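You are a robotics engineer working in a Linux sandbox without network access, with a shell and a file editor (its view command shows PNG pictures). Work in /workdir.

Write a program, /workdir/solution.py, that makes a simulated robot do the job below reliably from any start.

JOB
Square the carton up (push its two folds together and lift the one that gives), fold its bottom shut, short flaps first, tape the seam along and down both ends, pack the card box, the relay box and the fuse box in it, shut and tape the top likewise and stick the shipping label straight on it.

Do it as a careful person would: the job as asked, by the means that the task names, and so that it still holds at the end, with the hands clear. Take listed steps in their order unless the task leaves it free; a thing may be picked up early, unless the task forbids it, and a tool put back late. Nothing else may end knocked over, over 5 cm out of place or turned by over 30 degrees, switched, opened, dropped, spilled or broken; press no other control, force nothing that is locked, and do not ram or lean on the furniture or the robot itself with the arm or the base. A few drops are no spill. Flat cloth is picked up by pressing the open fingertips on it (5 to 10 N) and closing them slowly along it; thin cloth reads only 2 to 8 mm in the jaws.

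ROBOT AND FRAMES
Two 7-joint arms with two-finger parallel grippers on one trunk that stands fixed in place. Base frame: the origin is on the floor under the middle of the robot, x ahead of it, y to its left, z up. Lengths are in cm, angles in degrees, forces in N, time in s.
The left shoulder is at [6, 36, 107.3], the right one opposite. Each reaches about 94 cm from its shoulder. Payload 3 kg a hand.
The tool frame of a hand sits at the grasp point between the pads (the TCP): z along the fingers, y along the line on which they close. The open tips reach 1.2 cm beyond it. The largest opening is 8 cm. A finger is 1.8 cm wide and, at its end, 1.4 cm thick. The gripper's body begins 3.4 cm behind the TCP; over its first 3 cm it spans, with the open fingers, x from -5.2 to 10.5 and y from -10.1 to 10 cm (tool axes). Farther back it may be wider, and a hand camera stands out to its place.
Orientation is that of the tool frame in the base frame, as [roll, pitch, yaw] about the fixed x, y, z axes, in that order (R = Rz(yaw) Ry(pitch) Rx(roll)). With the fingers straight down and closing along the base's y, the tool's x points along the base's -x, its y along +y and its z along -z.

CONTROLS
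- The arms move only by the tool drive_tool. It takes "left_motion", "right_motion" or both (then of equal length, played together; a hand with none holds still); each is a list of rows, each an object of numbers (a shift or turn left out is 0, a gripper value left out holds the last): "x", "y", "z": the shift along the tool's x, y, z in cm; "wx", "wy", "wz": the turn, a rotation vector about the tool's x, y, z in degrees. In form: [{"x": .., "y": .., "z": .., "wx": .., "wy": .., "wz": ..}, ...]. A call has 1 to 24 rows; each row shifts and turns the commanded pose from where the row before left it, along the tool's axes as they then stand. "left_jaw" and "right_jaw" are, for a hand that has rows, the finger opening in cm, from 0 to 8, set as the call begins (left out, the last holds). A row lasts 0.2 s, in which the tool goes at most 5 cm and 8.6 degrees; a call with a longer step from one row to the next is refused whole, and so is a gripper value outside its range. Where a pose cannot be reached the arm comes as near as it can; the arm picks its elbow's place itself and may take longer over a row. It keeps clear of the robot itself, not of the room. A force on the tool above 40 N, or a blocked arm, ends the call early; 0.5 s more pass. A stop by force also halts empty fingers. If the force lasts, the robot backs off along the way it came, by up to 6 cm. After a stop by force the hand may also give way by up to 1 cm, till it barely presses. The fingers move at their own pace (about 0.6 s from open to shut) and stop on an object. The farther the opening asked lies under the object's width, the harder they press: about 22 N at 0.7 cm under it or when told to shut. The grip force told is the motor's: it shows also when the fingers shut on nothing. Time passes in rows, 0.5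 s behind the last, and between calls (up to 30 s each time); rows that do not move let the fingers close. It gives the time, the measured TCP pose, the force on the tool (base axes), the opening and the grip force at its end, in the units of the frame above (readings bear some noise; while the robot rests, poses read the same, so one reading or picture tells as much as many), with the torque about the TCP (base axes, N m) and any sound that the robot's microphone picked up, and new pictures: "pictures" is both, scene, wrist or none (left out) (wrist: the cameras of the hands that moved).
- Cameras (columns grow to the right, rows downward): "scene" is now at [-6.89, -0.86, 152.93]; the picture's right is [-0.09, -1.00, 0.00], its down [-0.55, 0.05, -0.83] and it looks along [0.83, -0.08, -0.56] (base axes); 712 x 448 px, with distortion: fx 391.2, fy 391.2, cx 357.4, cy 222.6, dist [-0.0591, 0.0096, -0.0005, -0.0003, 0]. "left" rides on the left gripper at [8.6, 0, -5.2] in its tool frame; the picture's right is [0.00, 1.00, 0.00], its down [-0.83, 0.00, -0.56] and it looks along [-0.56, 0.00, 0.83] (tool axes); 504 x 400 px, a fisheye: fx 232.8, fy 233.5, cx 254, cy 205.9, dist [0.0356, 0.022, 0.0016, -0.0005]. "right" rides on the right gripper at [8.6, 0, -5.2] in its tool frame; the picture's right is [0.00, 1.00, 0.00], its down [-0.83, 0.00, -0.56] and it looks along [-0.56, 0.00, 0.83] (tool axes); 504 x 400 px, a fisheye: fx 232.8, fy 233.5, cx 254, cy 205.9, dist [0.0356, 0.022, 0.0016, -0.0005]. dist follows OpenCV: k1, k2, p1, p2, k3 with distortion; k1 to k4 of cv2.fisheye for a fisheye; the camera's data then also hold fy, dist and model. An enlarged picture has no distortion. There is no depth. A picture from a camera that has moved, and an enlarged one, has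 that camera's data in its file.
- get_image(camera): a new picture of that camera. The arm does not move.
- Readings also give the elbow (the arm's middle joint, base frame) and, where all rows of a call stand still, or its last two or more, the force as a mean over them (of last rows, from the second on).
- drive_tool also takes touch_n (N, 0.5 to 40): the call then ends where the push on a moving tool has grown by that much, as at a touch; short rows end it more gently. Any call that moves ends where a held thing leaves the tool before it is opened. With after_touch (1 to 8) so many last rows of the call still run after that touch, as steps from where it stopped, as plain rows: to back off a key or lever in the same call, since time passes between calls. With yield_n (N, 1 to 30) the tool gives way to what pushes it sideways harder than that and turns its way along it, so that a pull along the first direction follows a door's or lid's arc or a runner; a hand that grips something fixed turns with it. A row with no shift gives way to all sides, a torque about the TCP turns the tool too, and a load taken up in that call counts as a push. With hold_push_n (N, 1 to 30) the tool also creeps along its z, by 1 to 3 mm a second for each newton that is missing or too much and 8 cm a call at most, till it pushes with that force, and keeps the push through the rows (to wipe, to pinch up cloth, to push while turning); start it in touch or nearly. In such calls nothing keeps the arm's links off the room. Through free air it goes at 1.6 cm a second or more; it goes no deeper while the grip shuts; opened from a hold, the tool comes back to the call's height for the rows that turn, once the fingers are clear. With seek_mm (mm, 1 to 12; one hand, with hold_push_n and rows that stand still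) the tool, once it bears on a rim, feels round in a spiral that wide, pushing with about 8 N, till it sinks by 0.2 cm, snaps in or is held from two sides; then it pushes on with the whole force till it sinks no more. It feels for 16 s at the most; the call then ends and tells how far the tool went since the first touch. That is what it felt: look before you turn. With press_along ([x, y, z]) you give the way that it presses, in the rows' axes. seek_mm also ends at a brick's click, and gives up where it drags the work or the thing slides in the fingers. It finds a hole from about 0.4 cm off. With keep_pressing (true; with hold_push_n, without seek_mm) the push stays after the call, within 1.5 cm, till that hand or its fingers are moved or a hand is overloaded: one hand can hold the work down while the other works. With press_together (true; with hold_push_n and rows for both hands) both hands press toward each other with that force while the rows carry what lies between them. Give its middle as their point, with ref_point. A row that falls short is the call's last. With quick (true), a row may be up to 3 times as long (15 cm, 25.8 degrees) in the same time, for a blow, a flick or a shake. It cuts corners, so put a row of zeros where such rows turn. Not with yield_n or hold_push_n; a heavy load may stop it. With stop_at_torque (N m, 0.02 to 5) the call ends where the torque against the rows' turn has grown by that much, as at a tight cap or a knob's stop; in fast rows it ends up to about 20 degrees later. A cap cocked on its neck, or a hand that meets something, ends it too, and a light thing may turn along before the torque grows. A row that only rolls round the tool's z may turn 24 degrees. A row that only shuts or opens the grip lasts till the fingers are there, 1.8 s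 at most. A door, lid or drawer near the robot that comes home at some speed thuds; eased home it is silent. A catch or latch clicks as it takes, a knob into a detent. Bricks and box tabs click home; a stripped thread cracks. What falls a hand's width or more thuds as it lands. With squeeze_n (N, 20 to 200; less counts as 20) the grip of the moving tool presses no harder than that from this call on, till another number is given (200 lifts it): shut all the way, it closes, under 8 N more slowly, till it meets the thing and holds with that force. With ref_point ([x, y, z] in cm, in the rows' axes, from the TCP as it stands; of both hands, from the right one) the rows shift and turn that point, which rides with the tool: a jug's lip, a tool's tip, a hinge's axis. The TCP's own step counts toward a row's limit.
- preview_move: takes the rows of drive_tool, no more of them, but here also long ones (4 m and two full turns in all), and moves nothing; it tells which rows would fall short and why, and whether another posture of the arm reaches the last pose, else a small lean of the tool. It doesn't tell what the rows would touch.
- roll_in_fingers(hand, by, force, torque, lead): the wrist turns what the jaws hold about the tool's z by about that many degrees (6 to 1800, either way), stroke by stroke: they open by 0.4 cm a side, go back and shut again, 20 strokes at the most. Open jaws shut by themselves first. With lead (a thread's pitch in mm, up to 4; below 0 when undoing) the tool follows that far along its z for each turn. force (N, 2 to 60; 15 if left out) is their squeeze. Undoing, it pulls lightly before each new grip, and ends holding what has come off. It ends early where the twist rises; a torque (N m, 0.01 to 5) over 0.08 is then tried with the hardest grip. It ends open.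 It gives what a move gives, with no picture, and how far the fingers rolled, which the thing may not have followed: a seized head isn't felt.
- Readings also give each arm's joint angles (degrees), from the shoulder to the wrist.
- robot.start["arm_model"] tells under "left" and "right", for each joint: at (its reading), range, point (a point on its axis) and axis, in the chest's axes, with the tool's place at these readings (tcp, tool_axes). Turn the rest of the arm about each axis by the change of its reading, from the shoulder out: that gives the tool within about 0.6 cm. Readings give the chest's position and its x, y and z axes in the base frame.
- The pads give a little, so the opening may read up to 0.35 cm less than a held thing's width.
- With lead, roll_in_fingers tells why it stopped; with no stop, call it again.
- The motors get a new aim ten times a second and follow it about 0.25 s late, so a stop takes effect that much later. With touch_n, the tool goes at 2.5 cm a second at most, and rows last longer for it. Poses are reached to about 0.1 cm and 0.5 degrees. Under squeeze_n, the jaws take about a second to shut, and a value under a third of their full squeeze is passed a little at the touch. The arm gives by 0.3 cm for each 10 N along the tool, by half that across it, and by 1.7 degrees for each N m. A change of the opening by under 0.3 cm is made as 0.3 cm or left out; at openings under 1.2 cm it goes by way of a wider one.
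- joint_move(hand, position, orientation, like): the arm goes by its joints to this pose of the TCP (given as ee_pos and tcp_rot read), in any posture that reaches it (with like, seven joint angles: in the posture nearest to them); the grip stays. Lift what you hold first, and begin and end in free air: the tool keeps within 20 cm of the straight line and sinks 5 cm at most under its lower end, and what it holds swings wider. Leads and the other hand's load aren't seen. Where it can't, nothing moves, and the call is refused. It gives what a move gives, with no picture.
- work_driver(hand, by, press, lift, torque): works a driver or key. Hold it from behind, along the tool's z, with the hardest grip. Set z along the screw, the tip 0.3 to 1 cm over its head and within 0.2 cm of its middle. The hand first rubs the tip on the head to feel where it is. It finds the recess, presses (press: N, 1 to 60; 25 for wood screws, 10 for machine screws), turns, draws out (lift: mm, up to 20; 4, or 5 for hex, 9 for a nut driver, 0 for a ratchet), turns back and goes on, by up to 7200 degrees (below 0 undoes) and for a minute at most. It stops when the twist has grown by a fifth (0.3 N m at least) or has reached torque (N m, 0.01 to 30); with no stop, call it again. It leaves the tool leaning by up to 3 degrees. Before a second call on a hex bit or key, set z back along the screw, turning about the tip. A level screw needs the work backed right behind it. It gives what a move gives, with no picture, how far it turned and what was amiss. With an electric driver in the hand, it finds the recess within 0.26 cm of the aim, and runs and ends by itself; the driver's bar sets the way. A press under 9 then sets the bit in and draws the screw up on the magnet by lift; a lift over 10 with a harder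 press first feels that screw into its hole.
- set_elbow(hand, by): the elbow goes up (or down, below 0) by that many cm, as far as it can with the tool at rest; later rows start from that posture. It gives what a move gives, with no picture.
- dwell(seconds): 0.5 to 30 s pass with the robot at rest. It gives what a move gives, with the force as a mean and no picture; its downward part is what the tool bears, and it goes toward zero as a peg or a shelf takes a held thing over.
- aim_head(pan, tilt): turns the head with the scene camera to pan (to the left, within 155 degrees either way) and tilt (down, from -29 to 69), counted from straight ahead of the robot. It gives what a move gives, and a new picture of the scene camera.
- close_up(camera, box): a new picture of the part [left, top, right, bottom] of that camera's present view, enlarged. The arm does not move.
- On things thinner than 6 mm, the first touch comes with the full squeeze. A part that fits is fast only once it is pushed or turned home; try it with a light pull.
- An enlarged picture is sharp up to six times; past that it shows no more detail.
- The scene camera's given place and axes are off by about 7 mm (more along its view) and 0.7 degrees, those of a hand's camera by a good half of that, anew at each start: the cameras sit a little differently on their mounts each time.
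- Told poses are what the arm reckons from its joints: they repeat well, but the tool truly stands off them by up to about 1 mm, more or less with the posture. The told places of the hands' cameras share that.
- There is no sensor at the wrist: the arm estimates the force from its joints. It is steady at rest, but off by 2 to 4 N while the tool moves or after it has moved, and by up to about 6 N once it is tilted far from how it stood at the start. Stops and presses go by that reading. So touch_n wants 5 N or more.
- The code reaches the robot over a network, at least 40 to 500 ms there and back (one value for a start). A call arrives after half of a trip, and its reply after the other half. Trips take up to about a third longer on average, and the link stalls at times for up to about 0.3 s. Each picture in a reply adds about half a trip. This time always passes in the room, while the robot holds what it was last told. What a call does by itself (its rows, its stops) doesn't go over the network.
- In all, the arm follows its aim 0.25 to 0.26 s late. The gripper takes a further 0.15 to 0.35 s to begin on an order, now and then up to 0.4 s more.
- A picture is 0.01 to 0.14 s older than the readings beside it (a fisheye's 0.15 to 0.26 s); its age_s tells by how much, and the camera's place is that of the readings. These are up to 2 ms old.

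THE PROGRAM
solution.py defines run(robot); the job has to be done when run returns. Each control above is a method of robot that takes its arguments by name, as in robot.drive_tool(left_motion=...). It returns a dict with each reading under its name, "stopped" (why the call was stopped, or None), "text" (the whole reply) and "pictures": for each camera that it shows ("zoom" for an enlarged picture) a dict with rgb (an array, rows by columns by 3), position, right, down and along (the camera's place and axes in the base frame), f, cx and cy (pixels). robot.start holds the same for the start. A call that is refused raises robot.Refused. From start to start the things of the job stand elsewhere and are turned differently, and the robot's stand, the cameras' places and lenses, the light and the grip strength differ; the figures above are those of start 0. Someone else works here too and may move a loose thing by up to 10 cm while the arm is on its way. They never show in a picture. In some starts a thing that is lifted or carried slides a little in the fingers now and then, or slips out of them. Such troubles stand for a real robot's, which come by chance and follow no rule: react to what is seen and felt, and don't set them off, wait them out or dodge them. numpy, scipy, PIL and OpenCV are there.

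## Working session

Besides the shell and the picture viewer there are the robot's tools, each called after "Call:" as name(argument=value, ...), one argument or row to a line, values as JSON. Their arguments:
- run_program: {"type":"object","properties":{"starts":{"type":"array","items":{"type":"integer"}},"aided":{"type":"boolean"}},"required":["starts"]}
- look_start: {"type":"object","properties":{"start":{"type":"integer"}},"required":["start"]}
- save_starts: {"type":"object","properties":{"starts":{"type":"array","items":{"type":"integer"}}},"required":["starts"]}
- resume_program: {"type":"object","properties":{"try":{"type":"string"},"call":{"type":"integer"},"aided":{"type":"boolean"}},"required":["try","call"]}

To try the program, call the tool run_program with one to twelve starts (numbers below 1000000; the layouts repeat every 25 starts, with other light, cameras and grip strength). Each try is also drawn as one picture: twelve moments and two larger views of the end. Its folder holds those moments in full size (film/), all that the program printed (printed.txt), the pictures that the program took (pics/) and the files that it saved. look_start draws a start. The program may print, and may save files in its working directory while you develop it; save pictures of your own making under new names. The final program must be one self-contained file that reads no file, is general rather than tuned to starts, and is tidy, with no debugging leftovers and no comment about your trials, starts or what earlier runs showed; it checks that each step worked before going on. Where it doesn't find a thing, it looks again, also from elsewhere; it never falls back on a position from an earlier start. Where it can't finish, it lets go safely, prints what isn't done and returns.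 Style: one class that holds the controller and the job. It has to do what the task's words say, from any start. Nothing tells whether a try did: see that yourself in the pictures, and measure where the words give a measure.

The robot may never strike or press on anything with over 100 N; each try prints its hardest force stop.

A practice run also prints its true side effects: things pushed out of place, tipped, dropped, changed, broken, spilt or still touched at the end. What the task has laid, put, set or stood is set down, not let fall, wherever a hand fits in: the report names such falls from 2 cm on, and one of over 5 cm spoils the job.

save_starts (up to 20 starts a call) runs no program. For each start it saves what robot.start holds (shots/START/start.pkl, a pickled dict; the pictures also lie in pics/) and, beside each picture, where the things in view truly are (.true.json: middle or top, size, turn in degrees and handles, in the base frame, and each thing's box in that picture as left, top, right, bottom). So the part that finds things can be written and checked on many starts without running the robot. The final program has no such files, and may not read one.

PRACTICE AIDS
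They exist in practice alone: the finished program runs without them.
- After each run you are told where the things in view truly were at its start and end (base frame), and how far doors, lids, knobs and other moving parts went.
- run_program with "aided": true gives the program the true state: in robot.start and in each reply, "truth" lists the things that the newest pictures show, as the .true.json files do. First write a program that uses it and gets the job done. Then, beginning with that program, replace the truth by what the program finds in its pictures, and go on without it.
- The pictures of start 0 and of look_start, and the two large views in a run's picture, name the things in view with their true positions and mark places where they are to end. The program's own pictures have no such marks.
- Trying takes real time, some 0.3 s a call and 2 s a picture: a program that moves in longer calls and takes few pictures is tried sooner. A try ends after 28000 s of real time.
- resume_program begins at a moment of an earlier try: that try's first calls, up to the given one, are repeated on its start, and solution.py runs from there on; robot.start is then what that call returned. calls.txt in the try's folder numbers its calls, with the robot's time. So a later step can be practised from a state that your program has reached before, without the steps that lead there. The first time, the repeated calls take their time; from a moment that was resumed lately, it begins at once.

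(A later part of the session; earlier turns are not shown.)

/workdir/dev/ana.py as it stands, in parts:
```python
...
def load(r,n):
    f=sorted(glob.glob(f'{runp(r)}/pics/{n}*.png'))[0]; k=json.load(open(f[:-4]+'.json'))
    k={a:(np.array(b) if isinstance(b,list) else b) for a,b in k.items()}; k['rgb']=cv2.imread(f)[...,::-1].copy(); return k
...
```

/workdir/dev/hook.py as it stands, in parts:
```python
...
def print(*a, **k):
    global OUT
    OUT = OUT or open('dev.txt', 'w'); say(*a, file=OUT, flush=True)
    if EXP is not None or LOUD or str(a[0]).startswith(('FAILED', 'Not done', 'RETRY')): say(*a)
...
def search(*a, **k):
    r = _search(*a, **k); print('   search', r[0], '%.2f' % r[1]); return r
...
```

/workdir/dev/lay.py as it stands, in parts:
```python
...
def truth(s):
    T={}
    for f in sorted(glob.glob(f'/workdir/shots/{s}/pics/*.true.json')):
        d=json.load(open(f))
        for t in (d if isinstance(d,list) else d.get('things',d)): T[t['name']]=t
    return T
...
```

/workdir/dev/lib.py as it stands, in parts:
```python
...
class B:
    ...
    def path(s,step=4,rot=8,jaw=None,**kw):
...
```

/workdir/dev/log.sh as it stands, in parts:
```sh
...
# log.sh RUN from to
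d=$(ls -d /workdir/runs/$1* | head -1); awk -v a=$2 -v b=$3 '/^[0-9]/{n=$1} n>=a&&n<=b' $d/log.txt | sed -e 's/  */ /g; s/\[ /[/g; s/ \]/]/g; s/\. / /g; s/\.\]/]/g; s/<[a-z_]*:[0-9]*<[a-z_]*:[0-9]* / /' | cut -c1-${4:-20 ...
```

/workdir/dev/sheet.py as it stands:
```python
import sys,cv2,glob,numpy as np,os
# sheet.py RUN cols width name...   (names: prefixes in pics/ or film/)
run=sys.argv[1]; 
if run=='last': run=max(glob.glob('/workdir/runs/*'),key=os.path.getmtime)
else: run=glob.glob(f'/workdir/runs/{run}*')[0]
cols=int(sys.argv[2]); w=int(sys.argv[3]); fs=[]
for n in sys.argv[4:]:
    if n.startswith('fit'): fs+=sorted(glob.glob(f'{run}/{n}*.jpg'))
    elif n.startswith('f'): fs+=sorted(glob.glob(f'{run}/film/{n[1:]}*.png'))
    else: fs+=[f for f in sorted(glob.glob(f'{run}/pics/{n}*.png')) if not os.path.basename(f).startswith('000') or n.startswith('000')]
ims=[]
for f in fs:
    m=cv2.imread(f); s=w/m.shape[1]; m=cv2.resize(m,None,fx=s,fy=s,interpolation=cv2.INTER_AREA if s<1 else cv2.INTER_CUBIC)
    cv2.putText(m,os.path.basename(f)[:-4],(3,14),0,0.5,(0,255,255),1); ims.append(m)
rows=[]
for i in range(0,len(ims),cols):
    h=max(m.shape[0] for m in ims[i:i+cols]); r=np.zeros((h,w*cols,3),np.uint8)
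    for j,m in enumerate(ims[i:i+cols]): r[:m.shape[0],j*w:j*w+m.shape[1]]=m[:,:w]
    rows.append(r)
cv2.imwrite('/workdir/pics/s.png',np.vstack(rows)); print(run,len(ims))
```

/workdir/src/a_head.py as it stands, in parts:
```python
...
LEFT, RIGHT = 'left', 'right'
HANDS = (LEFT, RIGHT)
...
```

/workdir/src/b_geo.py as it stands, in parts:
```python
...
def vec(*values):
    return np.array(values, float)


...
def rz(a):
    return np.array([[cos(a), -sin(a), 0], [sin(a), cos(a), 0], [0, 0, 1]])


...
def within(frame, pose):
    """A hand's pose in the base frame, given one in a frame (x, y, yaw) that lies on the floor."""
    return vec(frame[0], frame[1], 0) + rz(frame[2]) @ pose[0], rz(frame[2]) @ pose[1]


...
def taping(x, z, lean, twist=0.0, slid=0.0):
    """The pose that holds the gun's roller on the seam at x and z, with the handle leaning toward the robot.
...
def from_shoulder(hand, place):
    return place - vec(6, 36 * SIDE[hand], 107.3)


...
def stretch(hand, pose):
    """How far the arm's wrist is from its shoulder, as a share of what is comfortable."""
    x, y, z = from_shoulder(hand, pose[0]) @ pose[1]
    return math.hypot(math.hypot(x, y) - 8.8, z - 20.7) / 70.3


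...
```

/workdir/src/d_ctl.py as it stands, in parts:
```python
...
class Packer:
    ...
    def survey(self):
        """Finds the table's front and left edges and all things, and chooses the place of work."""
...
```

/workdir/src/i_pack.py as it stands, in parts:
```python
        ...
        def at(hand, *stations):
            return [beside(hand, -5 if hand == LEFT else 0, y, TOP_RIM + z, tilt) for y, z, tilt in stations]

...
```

```bash
cd /workdir && ls runs/077_start2; cat runs/077_start1/dev.txt | grep -v "flap \|fit " | cut -c1-150; echo; tail -30 runs/077_start2/log.txt | sed -e 's/  */ /g' | cut -c1-220
```

```text
at.pkl
calls.txt
dev.txt
film
film.png
fit024_0.jpg
fit024_1.jpg
fit024_2.jpg
fit024_3.jpg
fit024_4.jpg
fit024_5.jpg
fit025_0.jpg
fit026_0.jpg
fit027_0.jpg
fit028_0.jpg
fit029_0.jpg
fit030_0.jpg
fit033_0.jpg
fit038_0.jpg
fit047_0.jpg
fit052_0.jpg
fit061_0.jpg
fit070_0.jpg
fit070_1.jpg
fit083_0.jpg
fit083_1.jpg
fit102_0.jpg
fit102_1.jpg
fit112_0.jpg
fit112_1.jpg
fit132_0.jpg
fit140_0.jpg
fit140_1.jpg
fit157_0.jpg
fit165_0.jpg
fit165_1.jpg
fit173_0.jpg
fit178_0.jpg
fit186_0.jpg
fit194_0.jpg
fit194_1.jpg
fit202_0.jpg
fit207_0.jpg
fit216_0.jpg
log.txt
pics
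printed.txt
solution.py
state1.pkl
state2.pkl
state3.pkl
state4.pkl
state5.pkl
state6.pkl
   search [ 74.  -23.8   0. ] 0.94
   search [ 74.  -23.4   0. ] 0.93
   search [86.8  0.8  0. ] 0.75
   search [ 75.6 -65.6  10. ] 0.89
   search [ 68.6  14.  150. ] 0.83
   search [ 79.   14.8 110. ] 0.71
   search [ 71.   -4.4 190. ] 0.56
== 0 find the things: call 29 t 38 real 29 bw=178 fb=0 lb=0 bb=0 rb=-0 lw=2 bt=0 ft=0 lt=0
  #95 square_up:950 stopped in row 10 (right hand): the force on the tool changed by as much as was asked; the commanded pose now 
== 1 square the carton up: call 103 t 164 real 112 bw=103 fb=0 lb=-0 bb=0 rb=-0 lw=77 rw=77 bt=0 ft=0 lt=-0 rt=-0
== 2 stand it upside down: call 130 t 210 real 47 bw=89 fb=0 lb=-0 bb=0 rb=-0 lw=91 rw=91 bt=-0 ft=0 lt=-0 rt=-0
== 3 fold the short bottom flaps: call 147 t 240 real 24 bw=91 fb=0 lb=87 bb=0 rb=88 lw=89 rw=89 bt=1 ft=1 lt=-0 rt=-0
== 4 turn the carton lengthwise: call 159 t 261 real 22 bw=88 fb=0 lb=87 bb=0 rb=88 lw=92 rw=92 bt=-0 ft=1 lt=-0 rt=-0
== 5 fold the long bottom flaps: call 176 t 289 real 26 bw=89 fb=46 lb=88 bb=46 rb=88 lw=91 rw=91 bt=0 ft=0 lt=-0 rt=-0
== 6 tape the bottom: call 225 t 391 real 136 bw=89 fb=90 lb=90 bb=90 rb=90 lw=91 rw=91 bt=2 ft=2 lt=-0 rt=-0
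== 7 turn the carton upright: call 248 t 437 real 43 bw=89 fb=90 lb=90 bb=90 rb=90 lw=91 rw=91 bt=0 ft=1 lt=-0 rt=-0
== 8 open its top: call 264 t 461 real 16 bw=89 fb=90 lb=90 bb=90 rb=90 lw=91 rw=91 bt=-45 ft=-45 lt=-0 rt=0
   search [85.  26.8  0. ] 0.81
== 9 pack the boxes: call 372 t 690 real 187 bw=89 fb=90 lb=90 bb=90 rb=90 lw=91 rw=91 bt=-45 ft=-45 lt=-0 rt=0
== 10 fold the short top flaps: call 394 t 723 real 28 bw=89 fb=90 lb=90 bb=90 rb=90 lw=91 rw=91 bt=-45 ft=-45 lt=64 rt=66
== 11 fold the long top flaps: call 416 t 770 real 48 bw=89 fb=90 lb=90 bb=90 rb=90 lw=91 rw=91 bt=44 ft=51 lt=88 rt=88
== 12 tape the top: call 463 t 863 real 130 bw=89 fb=90 lb=90 bb=90 rb=90 lw=91 rw=91 bt=90 ft=90 lt=90 rt=90
  #493 stick_label:1279 stopped in row 8 (right hand): the force on the tool changed by as much as was asked; the commanded pose now l
  #495 stick_label:1279 stopped in row 9 (right hand): the force on the tool changed by as much as was asked; the commanded pose now l
  #497 stick_label:1279 stopped in row 9 (right hand): the force on the tool changed by as much as was asked; the commanded pose now l
  #499 stick_label:1279 stopped in row 8 (right hand): the force on the tool changed by as much as was asked; the commanded pose now l
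  #501 stick_label:1279 stopped in row 8 (right hand): the force on the tool changed by as much as was asked; the commanded pose now l
  #503 stick_label:1279 stopped in row 9 (right hand): the force on the tool changed by as much as was asked; the commanded pose now l
== 13 stick the label on: call 507 t 934 real 96 bw=89 fb=90 lb=90 bb=90 rb=90 lw=91 rw=91 bt=90 ft=90 lt=90 rt=90

 > heard: rip
222 d roll:1073<lay_tape:1095<tape:1061 r [ 81.3 -22. 113. ] F[ 1. 0. -8.] M[0.41, 0.1, 0.12] w2.19 q[-10 39 11 70 66 78 74]
223 d press:627<lay_tape:1096<tape:1061 r [ 81.3 -22. 112.8] F[ 1. -0. -7.] M[0.3, 0.13, 0.15] w2.19 q[-10 39 11 70 66 78 74]
224 d press:627<lay_tape:1096<tape:1061 r [ 81.3 -22. 112.4] F[ 1. 0. -6.] M[0.19, 0.14, 0.26] w2.19 q[-10 39 11 71 66 78 74]
225 d press:627<lay_tape:1096<tape:1061 r [ 81.3 -22. 112.2] F[ 1. -0. -4.] M[0.18, 0.12, 0.33] w2.19 q[-10 39 11 71 66 78 74]
226 d press:627<lay_tape:1096<tape:1061 r [ 81.4 -22. 112.2] F[ 2. -0. 1.] M[0.12, 0.29, 0.3] w2.19 q[-10 40 11 70 66 78 74]
 > heard: rip
227 d roll:1073<lay_tape:1097<tape:1061 r [ 73. -21.2 112.1] F[3. 1. 1.] M[0.48, 0.26, 0.34] w2.19 q[-12 22 12 96 70 75 65]
 > heard: rip, rip
228 d lay_tape:1098<tape:1061 l [ 71.8 -15.1 99.4] F[-0. 1. 4.] M[0.05, -0.31, -0.4] w8.01 q[ 5 65 55 57 -20 56 -58]
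229 d lay_tape:1099<tape:1061 l [ 71.8 -15.1 94.4] F[-2. 0. 8.] M[-0.01, -0.18, -0.33] w6.00 q[ 5 68 54 59 -20 52 -60]
230 d roll:1073<lay_tape:1100<tape:1061 r [ 55.8 -19.5 112.4] F[ 4. -1. -2.] M[0.67, 0.01, 0.39] w2.19 q[-13 -8 12 134 80 73 46]
 > heard: rip, rip, rip, rip
231 d roll:1073<lay_tape:1101<tape:1061 r [ 35.4 -17.5 96.7] F[ 1. -0. -7.] M[0.31, 0.13, 0.27] w2.19 q[ 74 -71 -88 173 102 17 -92]
232 d press:627<lay_tape:1102<tape:1061 r [ 35.4 -17.5 96.7] F[ 2. -0. -7.] M[0.28, 0.21, 0.22] w2.19 q[ 74 -71 -88 173 102 17 -93]
233 d press:627<lay_tape:1102<tape:1061 r [ 35.8 -17.5 96.7] F[ 2. -1. -6.] M[0.16, 0.21, 0.21] w2.19 q[ 75 -71 -88 172 102 17 -93]
234 d press:627<lay_tape:1102<tape:1061 r [ 36. -17.5 96.7] F[-2. -0. -6.] M[0.13, 0.3, 0.18] w2.19 q[ 75 -71 -88 172 102 17 -92]
 > heard: rip
235 d press:627<lay_tape:1102<tape:1061 r [ 36.1 -17.6 96.8] F[-4. -0. -7.] M[0.18, 0.38, 0.07] w2.19 q[ 76 -71 -88 172 102 17 -92]
236 d press:627<lay_tape:1102<tape:1061 r [ 36.3 -17.6 96.7] F[-4. 0. -8.] M[0.14, 0.32, 0.21] w2.19 q[ 76 -71 -88 172 102 17 -91]
237 d press:627<lay_tape:1102<tape:1061 r [ 36.4 -17.6 96.7] F[-4. -0. -7.] M[0.15, 0.32, 0.22] w2.19 q[ 76 -70 -88 172 102 17 -91]
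238 d press:627<lay_tape:1102<tape:1061 r [ 36.4 -17.6 96.7] F[-5. -0. -7.] M[0.16, 0.36, 0.22] w2.19 q[ 76 -70 -88 171 101 17 -91]
239 d press:627<lay_tape:1102<tape:1061 r [ 36.5 -17.6 96.7] F[-5. 0. -8.] M[0.2, 0.3, 0.09] w2.19 q[ 76 -70 -88 171 102 17 -91]
240 d press:627<lay_tape:1102<tape:1061 r [ 36.6 -17.6 96.7] F[-6. -0. -7.] M[0.27, 0.54, 0.15] w2.19 q[ 76 -70 -88 171 102 17 -91]
241 d roll:1073<lay_tape:1104<tape:1061 r [ 36.6 -17.6 92.4] F[-4. -0. -6.] M[0.28, 0.38, 0.38] w2.19 q[ 82 -69 -100 169 97 21 -97]
 > heard: rip
242 d roll:1073<lay_tape:1105<tape:1061 r [ 44.3 -18.4 106.1] F[ 1. -0. -8.] M[0.19, 0.12, 0.02] w2.19 q[102 -81 -77 133 151 -33 -60]
 > heard: snap
243 d roll:1073<lay_tape:1108<tape:1061 r [ 45.2 -18.3 109.5] F[ 1. -2. -9.] M[0.42, 0.14, -0.02] w2.19 q[102 -74 -77 129 164 -33 -68]
 > right hand out of reach, approached as far as the arm can: row 2 (row 2: joint 5, 6 at its end (1 is at the shoulder); short by 1.9 cm and 1.0 degrees)
```

```bash
cd /workdir && tail -25 runs/077_start3/dev.txt | cut -c1-200; tail -22 runs/077_start3/log.txt | sed -e 's/  */ /g' | cut -c1-250
```

```text
   search [67.   8.4  0. ] 0.77
   fit relay box s [67.2  8.3 -3.9] 1.00 err [-0.1 -0.2  0.1]
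   search [68.2  0.   0. ] 0.52
   fit card box s [68.3 -0.1  3.9] 0.73 err [ 0.  -0.1 -0.1]
== 0 find the things: call 29 t 43 real 34 bw=178 bb=0 fb=0 lb=0 rb=-0 lw=2 bt=0 ft=0 lt=0
   fit card box l [68.3  0.   4. ] 0.82 err [0. 0. 0.]
   fit card box l [72.8 16.3  0. ] 0.74 err [0.1 0.  0. ]
   fit relay box l [67.3  8.4 -4. ] 1.00 err [-0.  -0.1 -0. ]
  #52 carry:858<shift:872 stopped in row 2 (left hand): the force on the tool changed by as much as was asked; the commanded pose now li
   fit relay box l [75.7  7.4  0. ] 0.61 err [-0.1  0.1  0. ]
   fit carton l+r [ 73.8 -18.5  -0. ] 1.00 err [ 0. -0. -0.]
   fit carton l+r [ 64.3 -16.2  -1.6] 1.00 err [ 0.1 -0.1  0.4]
  #95 square_up:950 stopped in row 9 (right hand): the force on the tool changed by as much as was asked; the commanded pose now l
   fit square_up s [ 64.  -16.7  -1.6  91.1] 0.89 
== 1 square the carton up: call 103 t 187 real 125 bw=89 bb=0 fb=0 lb=0 rb=-0 lw=91 rw=91 bt=0 ft=0 lt=0 rt=-0
   fit carton l+r [ 64.1 -16.7  -1.5] 0.88 err [ 0.1 -0.   0.5]
  #113 hands_beside:972<stand_up:982 stopped in row 7 (left hand): the force on the tool changed by as much as was asked; the commanded pose now li
   fit carton l+r [ 64.1 -16.7  -1.5] 1.00 err [ 0.1 -0.   0.5]
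  #124 hands_beside:972<stand_up:982 stopped in row 7 (left hand): the force on the tool passed its limit at 40 N (the readings are from after the 
   fit carton l+r [ 64.  -16.7  -1.5] 1.00 err [0.  0.  0.5]
  #135 hands_beside:972<stand_up:982 stopped in row 7 (left hand): the force on the tool changed by as much as was asked; the commanded pose now li
   fit carton l+r [ 64.  -16.7  -1.5] 1.00 err [0.  0.  0.5]
  #146 hands_beside:972<stand_up:982 stopped in row 7 (left hand): the force on the tool passed its limit at 40 N (the readings are from after the 
FAILED stand it upside down RuntimeError('the hands do not get beside the carton') [('work', 1373), ('stand_up', 982), ('hands_beside', 975)]
bw=89 bb=0 fb=0 lb=0 rb=-0 lw=91 rw=91 bt=0 ft=0 lt=0 rt=-0
117 j reach:600<hands_beside:968<stand_up:982 r [ 63.5 -39. 100.7] F[-1. 0. 0.] M[-0.03, -0.08, -0.03] w7.03 q[ -5 9 2 117 0 54 -93]
118 d reach:609<hands_beside:968<stand_up:982 r [ 63.5 -39. 100.7] F[-1. 0. 0.] M[-0.03, -0.09, -0.03] w7.03 q[ -5 9 2 117 0 54 -92]
123 d hands_beside:971<stand_up:982 l [64.5 1. 91.2] F[ 3. -3. 0.] M[0.07, -0.2, -0.96] w7.03 q[ 1 43 16 103 93 74 -57] | r [ 63.6 -34. 91.2] F[-0. 3. -2.] M[0.17, -0.08, -0.18] w7.03 q[-22 41 3 105 74 99 -57]
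124 d hands_beside:972<stand_up:982 l [64.6 1. 86.3] F[ 2. -4. -0.] M[0.08, -0.23, -0.92] w7.03 q[ 1 50 16 100 92 74 -60] | r [ 63.6 -34.1 86.1] F[-3. 4. -2.] M[0.11, -0.02, -0.39] w7.03 q[-22 48 3 101 73 97 -60]
 > stopped in row 7 (left hand): the force on the tool passed its limit at 40 N (the readings are from after the stop); the commanded pose is now the measured one
125 d hands_beside:974<stand_up:982 l [ 64.5 1.1 102.2] F[ 2. -3. 1.] M[0.1, -0.26, -1.01] w7.03 q[ -2 30 19 107 93 74 -48] | r [ 63.6 -34.1 102.1] F[-3. 4. -1.] M[0.16, 0.1, -0.52] w7.03 q[-24 28 5 109 75 101 -48]
126 j reach:600<hands_beside:968<stand_up:982 l [ 64.7 6.1 100.7] F[ 1. -0. -1.] M[-0.08, -0.02, -0.17] w7.03 q[ 26 22 1 97 -1 60 -62]
127 d reach:609<hands_beside:968<stand_up:982 l [ 64.7 6.1 100.7] F[ 1. -0. -1.] M[-0.08, -0.01, -0.17] w7.03 q[ 26 22 1 97 -1 60 -62]
128 j reach:600<hands_beside:968<stand_up:982 r [ 63.5 -39. 100.7] F[ 0. -0. -4.] M[0.07, 0.05, -0.07] w7.03 q[ -5 8 2 118 0 54 -93]
129 d reach:609<hands_beside:968<stand_up:982 r [ 63.5 -39. 100.7] F[ 0. -0. -4.] M[0.06, 0.06, -0.07] w7.03 q[ -5 8 2 118 0 54 -93]
134 d hands_beside:971<stand_up:982 l [64.4 1. 91.3] F[ 4. -3. -1.] M[0.06, -0.21, -0.99] w7.03 q[ 0 44 18 103 93 74 -57] | r [ 63.6 -34. 91.2] F[-3. 3. -0.] M[0.08, 0.15, -0.47] w7.03 q[-22 41 3 104 74 99 -57]
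135 d hands_beside:972<stand_up:982 l [64.4 1. 86.2] F[ 0. -3. 0.] M[0.18, -0.14, -0.67] w7.03 q[ 2 50 16 100 93 74 -60] | r [ 63.6 -34. 86. ] F[-3. 2. -2.] M[0.21, -0.02, -0.36] w7.03 q[-22 48 3 101 73 98 -60]
 > stopped in row 7 (left hand): the force on the tool changed by as much as was asked; the commanded pose now lies on the row's line, as far along as the tool got
136 d hands_beside:974<stand_up:982 l [ 64.5 1.2 102.2] F[ 3. -2. 1.] M[0.15, -0.21, -1.02] w7.03 q[ -1 30 19 108 94 74 -48] | r [ 63.6 -34. 102. ] F[-4. 3. -4.] M[0.27, -0.07, -0.34] w7.03 q[-24 29 4 109 75 101 -48]
137 j reach:600<hands_beside:968<stand_up:982 l [ 64.6 6.1 100.7] F[-0. -2. -1.] M[0.16, -0.12, 0.0] w7.03 q[ 26 22 1 97 0 60 -63]
138 d reach:609<hands_beside:968<stand_up:982 l [ 64.6 6.1 100.7] F[-0. -3. -1.] M[0.22, -0.13, -0.01] w7.03 q[ 26 22 1 97 0 60 -63]
139 j reach:600<hands_beside:968<stand_up:982 r [ 63.4 -39. 100.7] F[ 0. -1. -2.] M[-0.05, 0.13, -0.18] w7.03 q[ -5 8 2 118 0 54 -93]
140 d reach:609<hands_beside:968<stand_up:982 r [ 63.4 -39. 100.7] F[ 0. -1. -2.] M[-0.06, 0.12, -0.19] w7.03 q[ -5 8 2 118 0 54 -93]
145 d hands_beside:971<stand_up:982 l [64.5 1.1 91.2] F[ 2. -4. -0.] M[0.13, -0.22, -0.67] w7.03 q[ 1 43 16 103 93 75 -57] | r [ 63.6 -34. 91.3] F[-3. 4. -1.] M[0.09, 0.02, -0.49] w7.03 q[-22 41 3 104 73 99 -57]
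146 d hands_beside:972<stand_up:982 l [64.5 1.1 86.3] F[ 0. -2. 6.] M[0.99, -0.13, -0.7] w7.03 q[ 2 50 16 100 93 74 -60] | r [ 63.6 -34.1 86. ] F[-2. 2. -4.] M[0.45, 0.11, -0.45] w7.03 q[-22 48 3 101 73 98 -60]
 > stopped in row 7 (left hand): the force on the tool passed its limit at 40 N (the readings are from after the stop); the commanded pose is now the measured one
147 d hands_beside:974<stand_up:982 l [ 64.5 1. 102.2] F[ 1. -3. -1.] M[-0.04, -0.07, -0.76] w7.03 q[ -1 30 19 108 94 74 -48] | r [ 63.6 -34.2 102. ] F[-4. 3. -2.] M[0.18, 0.12, -0.65] w7.03 q[-24 29 5 108 75 101 -48]
```

```bash
cd /workdir && ls runs/077_start3/film; python3 dev/sheet.py 077_start3 2 750 f09 f10 f11 fend; sed -n '/^113 /,+1p' runs/077_start3/log.txt
```

```text
00_0s.png
01_15s.png
02_34s.png
03_58s.png
04_80s.png
05_99s.png
06_118s.png
07_141s.png
08_172s.png
09_219s.png
10_259s.png
11_279s.png
/workdir/runs/077_start3 3
113 d hands_beside:972<stand_up:982 l [64.7  1.  86.2] F[ 3. -2.  0.] M[0.01, -0.22, -0.91] w7.03 q[  2  50  15  99  92  74 -59] | r [ 63.7 -34.1  85.9] F[-2.  3. -0.] M[0.04, -0.01, -0.38] w7.03 q[-22  48   3 101  73  98 -60]
      > stopped in row 7 (left hand): the force on the tool changed by as much as was asked; the commanded pose now lies on the row's line, as far along as the tool got
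```

View /workdir/pics/s.png

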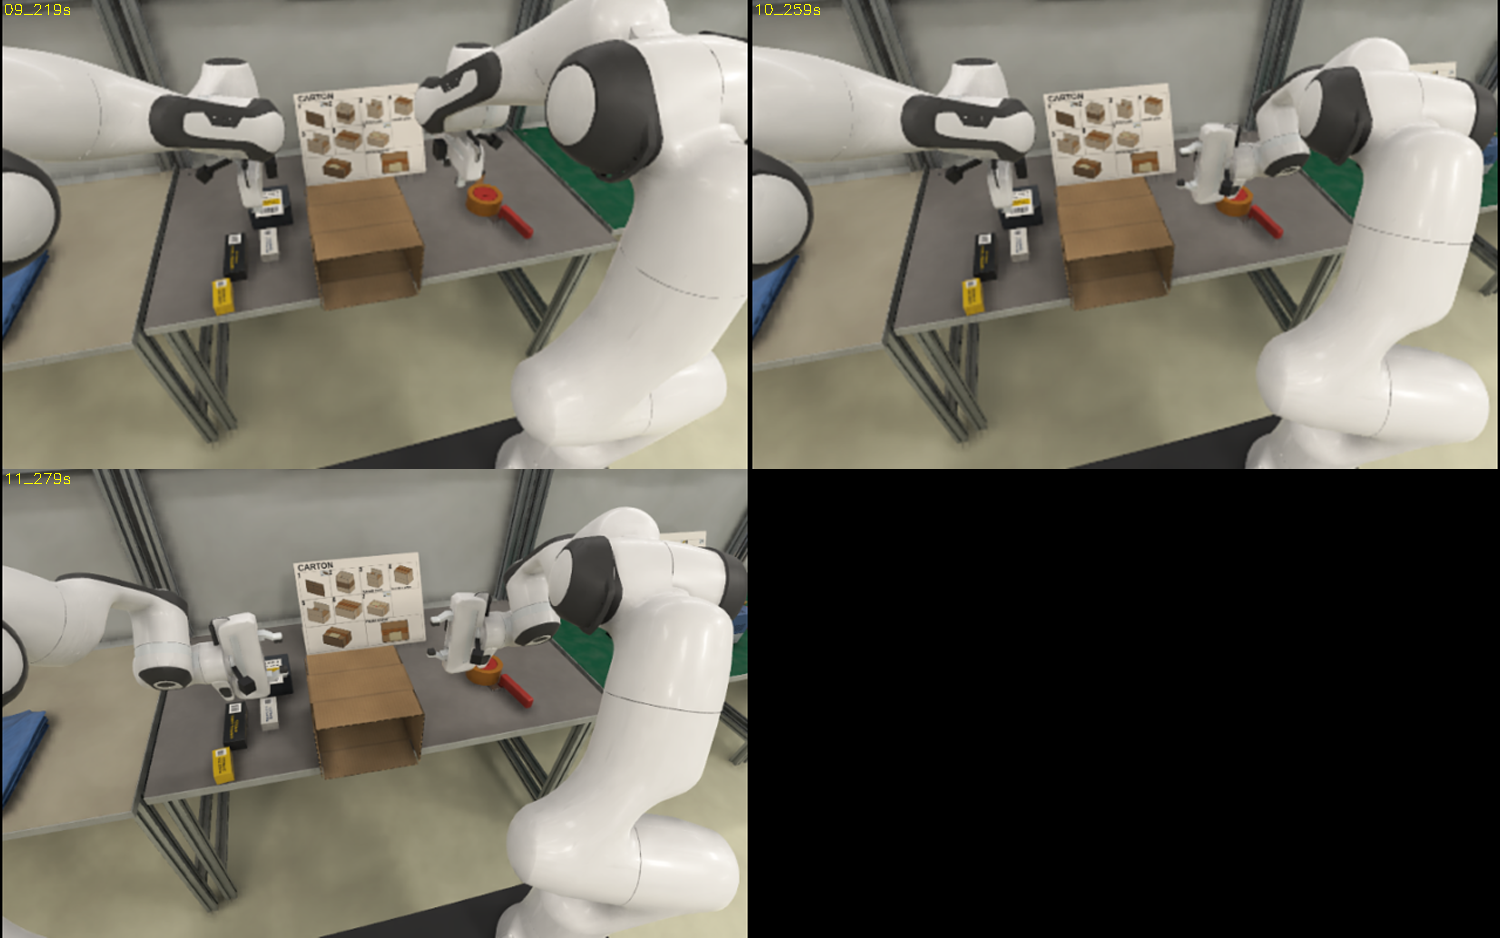

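```bash
cd /workdir && for r in 077_start1 077_start5; do echo $r; grep -A0 "lay_tape:110[01458]\|tape:106[2-4]" runs/$r/log.txt | sed -e 's/  */ /g; s/<[a-z_]*:[0-9]* / /; s/M\[[^]]*\]//' | cut -c1-130; grep "fit carton l " runs/$r/dev.txt; done; cat dev/plan.py; python3 - <<'E'
import json,glob
for s in range(25):
    T={}
    for f in glob.glob(f'/workdir/shots/{s}/pics/*.true.json'):
        for t in json.load(open(f))['things']: T[t['name']]=t
    print(s,*[(n[:7],[round(v) for v in T[n]['centre'][:2]],round(T[n]['yaw'])) for n in ('leaflet','label feeder','red tape gun') if n in T])
print(T['leaflet'], T.keys())
E
```

```text
077_start1
204 d roll:1073<lay_tape:1100 r [ 56.2 -19.1 112.4] F[ 3. -1. 8.]  w2.21 q[-13 -8 13 134 81 72 46]
--
205 d roll:1073<lay_tape:1101 r [ 35.8 -16.9 96.7] F[ 2. -1. -5.]  w2.21 q[ 76 -59 -85 173 106 28 -90]
--
211 d roll:1073<lay_tape:1104 r [ 36.4 -17. 92.3] F[-4. 0. -4.]  w2.21 q[ 85 -56 -99 169 103 34 -97]
--
212 d roll:1073<lay_tape:1105 r [ 44.6 -17.8 105.8] F[ 1. -1. -7.]  w2.21 q[ 68 -43 -58 159 62 34 47]
--
213 d roll:1073<lay_tape:1108 r [ 48. -18.3 119.1] F[ 2. -2. -7.]  w2.21 q[ 59 -43 -45 147 52 43 69]
--
217 d tape:1062 r [ 72. -68.2 91. ] F[ 1. 0. -6.]  w2.21 q[ 107 -56 -122 92 -48 44 -14]
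218 d tape:1063 r [ 72. -68.2 80. ] F[ 0. 0. -4.]  w2.21 q[ 112 -65 -131 89 -53 35 -12]
219 d tape:1064 r [ 72. -68.2 77. ] F[ 0. -1. -3.]  w2.21 q[ 113 -68 -133 88 -54 34 -12]
--
443 d roll:1073<lay_tape:1100 r [ 56.5 -18.8 104.1] F[ 4. -2. 4.]  w2.21 q[-12 0 14 137 86 67 36]
--
444 d roll:1073<lay_tape:1101 r [ 36.2 -15.8 88.3] F[ 2. -2. -5.]  w2.21 q[ -9 12 14 170 122 87 -89]
--
449 d roll:1073<lay_tape:1104 r [ 36.8 -15.8 83.9] F[-4. -1. -4.]  w2.21 q[ -9 25 11 164 119 88 -95]
--
450 d roll:1073<lay_tape:1105 r [ 45. -17.1 97.6] F[ 1. -1. -5.]  w2.21 q[ -8 -8 14 156 95 66 23]
--
451 d roll:1073<lay_tape:1108 r [ 48.5 -17.6 110.8] F[ 1. -1. -7.]  w2.21 q[-11 -21 14 149 86 70 44]
--
455 d tape:1062 r [ 71.9 -68.2 91. ] F[-0. 0. -4.]  w2.21 q[-27 36 0 95 19 35 -52]
456 d tape:1063 r [ 71.9 -68.4 79.9] F[-0. 1. -4.]  w2.21 q[-29 48 3 92 22 26 -56]
457 d tape:1064 r [ 71.9 -68.4 77. ] F[-0. -1. -0.]  w2.21 q[-29 52 3 91 22 24 -56]
   fit carton l [ 67.4 -20.1  -6.1  90.   45.   90.3  45.6  90. ] 0.95 err [ 0.4 -0.1 -0.1]
   fit carton l [ 67.8 -20.2  -8.3  89.1  43.1  90.3  50.6  90. ] 0.93 err [-0.   0.  -0.3]
077_start5
188 d roll:1073<lay_tape:1100 r [ 56.7 -18.7 112.3] F[ 1. -0. 5.]  w2.20 q[ -7 -7 8 134 82 70 46]
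--
189 d roll:1073<lay_tape:1101 r [ 36.6 -16.2 96.7] F[-1. 1. -6.]  w2.20 q[ 75 -42 -78 173 112 44 -87]
--
194 d roll:1073<lay_tape:1104 r [ 37.1 -16.3 92.3] F[-7. 2. -6.]  w2.20 q[ 92 -37 -98 170 109 52 -93]
--
195 d roll:1073<lay_tape:1105 r [ 45.2 -17.2 105.8] F[-2. -0. -6.]  w2.20 q[ 69 -41 -58 158 66 34 45]
--
196 d roll:1073<lay_tape:1108 r [ 48.6 -17.7 119.1] F[-0. -0. -6.]  w2.20 q[ 60 -41 -45 146 54 42 68]
--
200 d tape:1062 r [ 73.1 -58.2 91. ] F[ 0. 0. -5.]  w2.20 q[ 113 -49 -126 101 -47 37 -2]
201 d tape:1063 r [ 73.2 -58.2 80. ] F[-0. 0. -3.]  w2.20 q[ 119 -59 -135 98 -55 29 1]
202 d tape:1064 r [ 73.2 -58.2 77. ] F[ 2. 0. -2.]  w2.20 q[ 122 -61 -139 96 -54 26 1]
   fit carton l [ 68.  -19.9  -7.2  88.6  46.   90.1  45.5  90. ] 0.95 err [-0.   0.  -0.2]
import sys,glob,time; sys.path.insert(0,'/workdir/dev')
import lay
exec(''.join(open(f).read() for f in sorted(glob.glob('/workdir/src/*.py'))))
np.set_printoptions(precision=0,suppress=True,linewidth=200)
def world(s,left=None):
    T=lay.truth(s); o={n:vec(*T[n]['centre'][:2],T[n]['yaw']) for n in BOXES if n in T}
    t=T['carton inside']; o['carton']=vec(*(vec(*t['top'])+4.45*rz(t['yaw'])[:,1])[:2],t['yaw']+90)
    t=T['shipping label']; o['label']=vec(*t['centre'][:2],t['yaw']+90)
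    P=Packer.__new__(Packer); P.things=o; P.rim=None; P.angles=vec(2,0,0,0,0); P.front=59.9 if s==16 else 54.75; P.bench=vec(min(P.front+12.8,70.5),-20,-6)
    P.left_edge=[38,33,38,38,38,38,38,43,28,28,43,38,38,33,38,33,33,33,33,28,38,38,38,28,38][s]-.3; return P
def sim(P):
    P.log=[]
    def take(hand,name,grasp,opening): P.log.append('%s(%.0f p%.0f o%.1f)'%(hand[0].upper()+name[:2],grasp[0][0],math.degrees(math.asin(grasp[1][2,0])),opening)); return True
    def carry(hand,name,grasp,spot): P.log.append('>%s'%spot); P.things[name]=spot
    P.take,P.carry,P.stayed=take,carry,lambda *a:True; P.park=P.stayed
if __name__=='__main__':
  for s in range(25):
    P=world(s); sim(P); t0=time.time()
    try: P.shift(list(BOXES),P.out_of_the_way); r='ok'
    except RuntimeError as e: r='FAIL'
    print(s,r,'%.1fs'%(time.time()-t0),' '.join(P.log))
0 ('label f', [86, 5], -79)
1
2 ('label f', [89, 8], -77)
3
4 ('label f', [92, 3], -118) ('red tap', [81, -56], 0)
5 ('red tap', [77, -56], 9)
6 ('label f', [90, 4], -55)
7 ('label f', [88, 13], -101) ('red tap', [78, -54], 32)
8 ('label f', [89, -4], -98)
9
10 ('red tap', [76, -56], 10)
11 ('label f', [92, 10], -70)
12 ('label f', [89, 6], -90)
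13 ('label f', [89, -4], -100)
14 ('label f', [86, 9], -100)
15 ('label f', [89, 1], -90)
16
17 ('label f', [88, -2], -89)
18 ('label f', [91, -2], -70)
19 ('label f', [89, -4], -70)
20 ('label f', [89, 6], -90) ('red tap', [76, -61], 10)
21 ('label f', [88, 12], -83)
22 ('label f', [91, 8], -80)
23 ('label f', [90, -3], -72)
24Traceback (most recent call last):
  File "<stdin>", line 7, in <module>
KeyError: 'leaflet'
```

```bash
cd /workdir && cat dev/lay.py dev/sv.py; python3 - <<'E'
import sys; sys.path.insert(0,'/workdir/dev')
import lay
for s in range(25):
    T=lay.truth(s)
    print(s,*[(n[:7],[round(v) for v in T[n]['centre'][:2]],round(T[n]['yaw'])) for n in ('leaflet','shipping label','red tape gun') if n in T])
    if 'leaflet' in T: L=T['leaflet']
print(L)
E
```

```text
import sys; sys.path.insert(0,'/workdir/dev')
from lib import *
import json,glob
def truth(s):
    T={}
    for f in sorted(glob.glob(f'/workdir/shots/{s}/pics/*.true.json')):
        d=json.load(open(f))
        for t in (d if isinstance(d,list) else d.get('things',d)): T[t['name']]=t
    return T
def rect(c,sz,yaw):
    R=Rz(yaw)[:2,:2]; return np.array([V(*c[:2])+R@V(a*sz[0]/2,b*sz[1]/2) for a,b in((1,1),(1,-1),(-1,-1),(-1,1))])
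if __name__=='__main__':
    ims=[]
    for s in range(25):
        T=truth(s); m=np.full((150,290,3),255,np.uint8); px=lambda P:np.int32(np.stack([(50-P[...,1])*2.2,(112-P[...,0])*2.2],-1))
        cv2.line(m,tuple(px(V(54.5,50))),tuple(px(V(54.5,-90))),(200,200,200)); cv2.line(m,tuple(px(V(45,0))),tuple(px(V(110,0))),(200,200,200))
        ci=T.get('carton inside'); yaw=ci['yaw']; ex=Rz(yaw)@V(1,0,0); ey=Rz(yaw)@V(0,1,0); c=V(*ci['top'])+4.5*ey
        cv2.polylines(m,[px(rect(c+8.5*ex,(41,27.4),yaw))],1,(30,90,160),1)
        lf=c-12*ex
        for n,col in (('card box',(0,0,0)),('relay box',(200,100,0)),('fuse box',(0,190,220)),('label feeder',(120,120,120)),('shipping label',(0,200,0)),('red tape gun',(0,0,255))):
            if n in T: cv2.polylines(m,[px(rect(T[n]['centre'],T[n]['size'],T[n]['yaw']))],1,col,1)
        cv2.putText(m,'%d d=%.0f'%(s,np.hypot(lf[0]-6,lf[1]-36)),(2,12),0,.45,(0,0,0),1); m[-1]=0; m[:,-1]=0; ims.append(m)
    cv2.imwrite('/workdir/pics/s.png',np.vstack([np.hstack(ims[i*5:i*5+5]) for i in range(5)]))
import sys; sys.path.insert(0,'/workdir/dev')
from ana import *
import pickle
STARTS=[0,1,4,6,7,8,9,13,14,16,17,22,19]
def survey(s):
    f=glob.glob(f'/workdir/runs/04[34]_start{s}/survey.pkl')[0]; D,T=pickle.load(open(f,'rb'))
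    for k in D.values():
        k['rgb']=cv2.imdecode(k['rgb'],1)
    return D,T
0 ('shippin', [84, 5], -79)
1 ('shippin', [87, 1], -90)
2 ('shippin', [86, 7], -77)
3 ('shippin', [87, 6], -90)
4 ('shippin', [90, 4], -118) ('red tap', [81, -56], 0)
5 ('shippin', [89, 6], -98) ('red tap', [77, -56], 9)
6 ('shippin', [88, 2], -55)
7 ('shippin', [86, 14], -101) ('red tap', [78, -54], 32)
8 ('shippin', [87, -3], -98)
9 ('shippin', [87, -4], -90)
10 ('shippin', [87, 11], -90) ('red tap', [76, -56], 10)
11 ('shippin', [89, 9], -70)
12 ('shippin', [87, 6], -90)
13 ('shippin', [86, -4], -100)
14 ('shippin', [83, 10], -100)
15 ('shippin', [87, 1], -90)
16 ('shippin', [89, -3], -89)
17 ('shippin', [86, -2], -89)
18 ('shippin', [89, -3], -70)
19 ('shippin', [87, -5], -70)
20 ('shippin', [87, 6], -90) ('red tap', [76, -61], 10)
21 ('shippin', [85, 11], -83)
22 ('shippin', [88, 8], -80)
23 ('shippin', [88, -4], -72)
24 ('shippin', [88, 11], -101)Traceback (most recent call last):
  File "<stdin>", line 7, in <module>
NameError: name 'L' is not defined
```

```bash
cd /workdir && python3 - <<'E'
import sys,pickle,glob,cv2,numpy as np; sys.path.insert(0,'/workdir/dev')
ims=[]
for f in sorted(glob.glob('/workdir/runs/04[34]_start*/survey.pkl')):
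    D,T=pickle.load(open(f,'rb')); s=f.split('start')[1].split('/')[0]
    print(s,*[(n[:7],[round(v) for v in T[n]['centre']],round(T[n]['yaw'])) for n in ('leaflet','red tape gun') if n in T])
    if 'leaflet' in T: L=T['leaflet']
print(L)
ims=[]
for s in range(25):
    m=cv2.imread(sorted(glob.glob(f'/workdir/shots/{s}/pics/*scene.png'))[0]); m=cv2.resize(m[40:330,130:600],(300,185),interpolation=cv2.INTER_AREA); cv2.putText(m,str(s),(3,14),0,.5,(0,255,255),1); ims.append(m)
cv2.imwrite('/workdir/pics/s.png',np.vstack([np.hstack(ims[i*5:i*5+5]) for i in range(5)]))
E
```

```text
19 ('red tap', [79, -69, 77], 22)
0 ('leaflet', [110, -23, 87], -84) ('red tap', [86, -62, 77], 0)
1 ('leaflet', [112, -32, 87], -90) ('red tap', [76, -66, 77], 10)
13 ('red tap', [76, -66, 77], 2)
14 ('leaflet', [110, -26, 87], -95) ('red tap', [86, -62, 77], 24)
16 ('red tap', [86, -66, 77], 24)
17 ('red tap', [88, -67, 77], 19)
22 ('leaflet', [111, -35, 87], -108) ('red tap', [77, -62, 77], 5)
4 ('leaflet', [111, -29, 87], -85) ('red tap', [81, -56, 77], 0)
6 ('leaflet', [104, -28, 87], -94) ('red tap', [85, -62, 77], -13)
7 ('leaflet', [112, -21, 87], -89) ('red tap', [78, -54, 77], 32)
8
9 ('red tap', [76, -71, 77], 10)
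{'name': 'leaflet', 'centre': [111.9, -21.3, 87.3], 'size': [42.0, 19.3, 26.5], 'yaw': -89.0, 'tilt': 0, 'foot_top_z': [74.0, 100.5]}
```

View /workdir/pics/s.png

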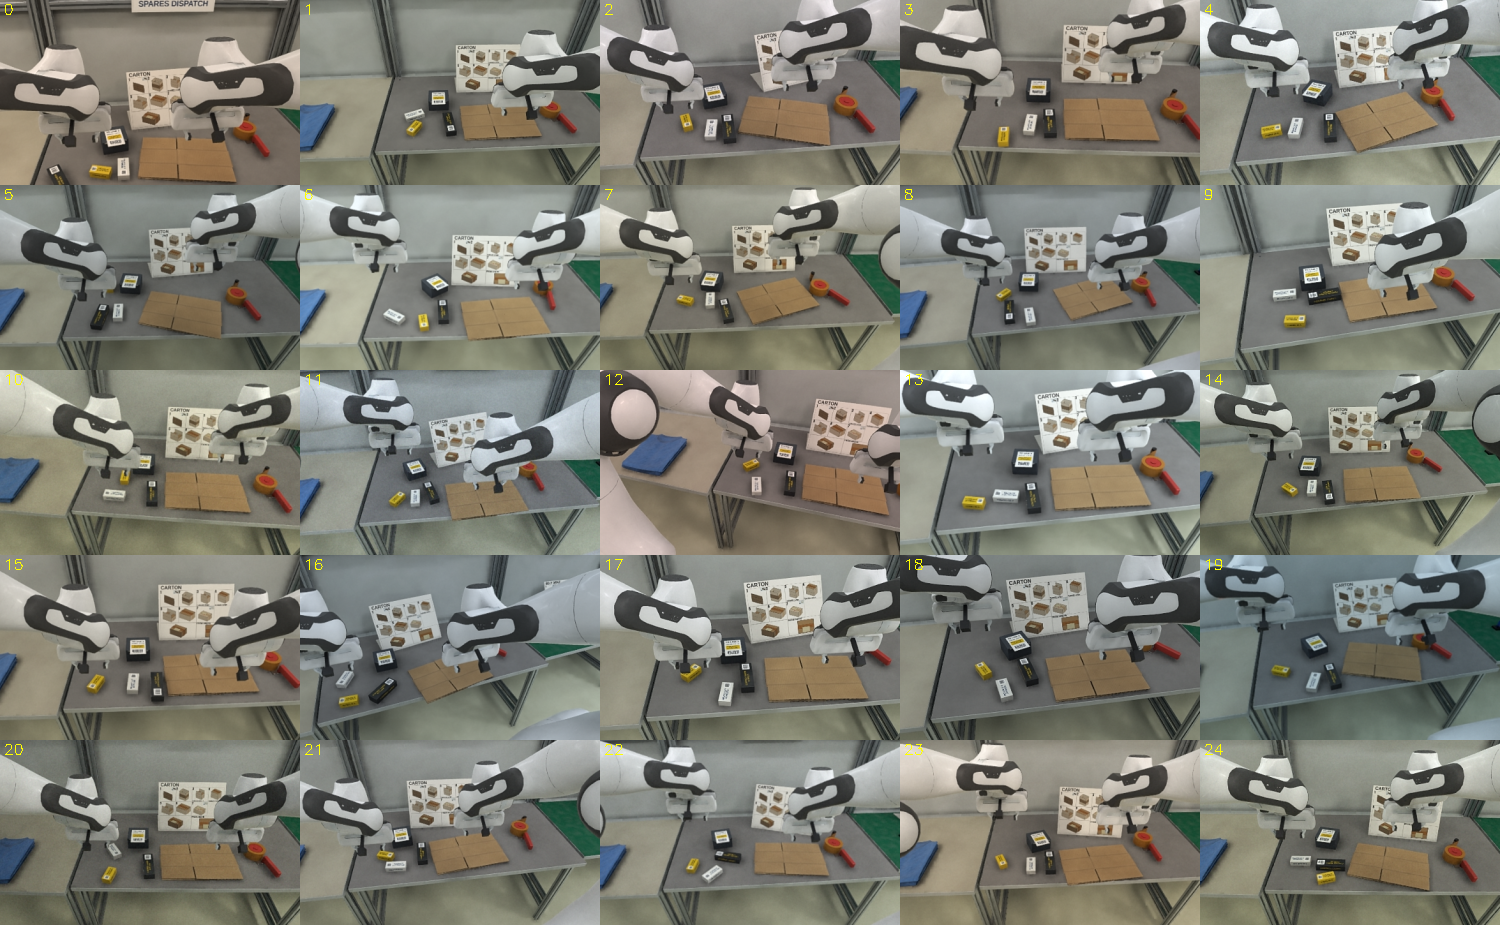

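```bash
cd /workdir && cat > dev/t6.py <<'E'
import sys,re,glob,pickle; sys.path.insert(0,'/workdir/dev')
exec(''.join(open(f).read() for f in sorted(glob.glob('/workdir/src/*.py'))))
AT,_=pickle.load(open('/workdir/runs/077_start1/at.pkl','rb'))
rows=[]
for l in open('/workdir/runs/077_start1/log.txt'):
    m=re.match(r'(\d+) d (\S+) (.*)',l)
    if not m or int(m[1])<160: continue
    n=int(m[1]); c=AT[n]['things']['carton']
    for h in HANDS:
        if re.search(r'(^|\| )'+h[0]+r' \[',m[3]):
            p,R=AT[n]['aim'][h]; loc=(p-(*c[:2],0))@rz(c[2])
            if abs(loc[1])<24 and abs(loc[0])<35 and p[1]<0: rows.append((m[2].split('<')[-1].split(':')[0] if 'lay_tape' not in m[2] else 'tape%d'%(n>300),h,(loc,rz(-c[2])@R)))
for B in [(67.5,-20,-6),(69,-20,-6),(69,-20,-10),(70,-20,-12),(70,-18,-12),(71,-18,-15),(69,-17,-8),(69,-16,-10)]:
    B=vec(*B); o={}
    for nm,h,P in rows: o[nm[:16],h[0]]=max(o.get((nm[:16],h[0]),0),stretch(h,within(B,P)))
    p,R=within(B,taping(-13.55,93-1,85)); d=np.linalg.norm(from_shoulder(RIGHT,p-20.7*R[:,2]))
    far=[stretch(RIGHT,within(B,taping(14.35,z,0))) for z in (97,87.6,79.2)]
    print(B,'near %.1f'%d,'far',np.round(far,2),' '.join('%s.%s %.2f'%(*k,v) for k,v in o.items() if v>.88))
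E
python3 dev/t6.py
```

```text
[ 67.5 -20.   -6. ] near 23.5 far [0.99 0.98 0.97] fold_long_flaps.l 0.95 park.l 0.97 park.r 0.96 tape0.l 1.00 tape0.r 0.99 turn_over.l 0.98 spread_flaps.l 0.93 pack_boxes.r 0.91 fold_top_short_f.r 0.96 tape1.l 0.99 tape1.r 0.98
[ 69. -20.  -6.] near 24.9 far [1.01 1.   1.  ] fold_long_flaps.l 0.96 park.l 0.99 park.r 0.98 tape0.l 1.02 tape0.r 1.01 turn_over.l 1.00 spread_flaps.l 0.95 pack_boxes.r 0.93 fold_top_short_f.r 0.98 fold_top_long_fl.l 0.89 tape1.l 1.01 tape1.r 1.00
[ 69. -20. -10.] near 24.2 far [0.99 0.98 0.98] fold_long_flaps.l 0.98 park.l 1.00 park.r 0.97 tape0.l 1.03 tape0.r 0.99 turn_over.l 1.01 spread_flaps.l 0.97 pack_boxes.r 0.93 fold_top_short_f.r 0.97 fold_top_long_fl.l 0.90 tape1.l 1.02 tape1.r 0.98
[ 70. -20. -12.] near 24.9 far [1.   0.98 0.98] fold_long_flaps.l 1.00 park.l 1.02 park.r 0.98 tape0.l 1.06 tape0.r 1.00 turn_over.l 1.03 spread_flaps.l 0.99 pack_boxes.r 0.95 fold_top_short_f.r 0.98 fold_top_long_fl.l 0.92 tape1.l 1.04 tape1.r 0.98 stick_label.r 0.88
[ 70. -18. -12.] near 25.4 far [1.   0.98 0.98] fold_long_flaps.l 0.98 park.l 1.01 park.r 0.98 tape0.l 1.04 tape0.r 1.00 turn_over.l 1.02 spread_flaps.l 0.98 pack_boxes.r 0.95 fold_top_short_f.r 0.98 fold_top_long_fl.l 0.90 tape1.l 1.03 tape1.r 0.98 stick_label.r 0.89
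[ 71. -18. -15.] near 26.5 far [0.99 0.98 0.98] fold_long_flaps.l 1.00 park.l 1.04 park.r 0.99 tape0.l 1.07 tape0.r 0.99 turn_over.l 1.05 spread_flaps.l 1.00 pack_boxes.r 0.97 fold_top_short_f.r 0.99 fold_top_long_fl.l 0.93 tape1.l 1.06 tape1.r 0.98 stick_label.r 0.91
[ 69. -17.  -8.] near 24.9 far [1.   0.99 0.98] fold_long_flaps.l 0.95 park.l 0.97 park.r 0.98 tape0.l 1.01 tape0.r 1.00 turn_over.l 0.98 spread_flaps.l 0.94 pack_boxes.r 0.94 fold_top_short_f.r 0.98 tape1.l 0.99 tape1.r 0.99
[ 69. -16. -10.] near 25.0 far [0.99 0.97 0.97] fold_long_flaps.l 0.95 park.l 0.98 park.r 0.98 tape0.l 1.01 tape0.r 0.99 turn_over.l 0.99 spread_flaps.l 0.94 pack_boxes.r 0.95 fold_top_short_f.r 0.98 tape1.l 1.00 tape1.r 0.98 stick_label.r 0.88
```

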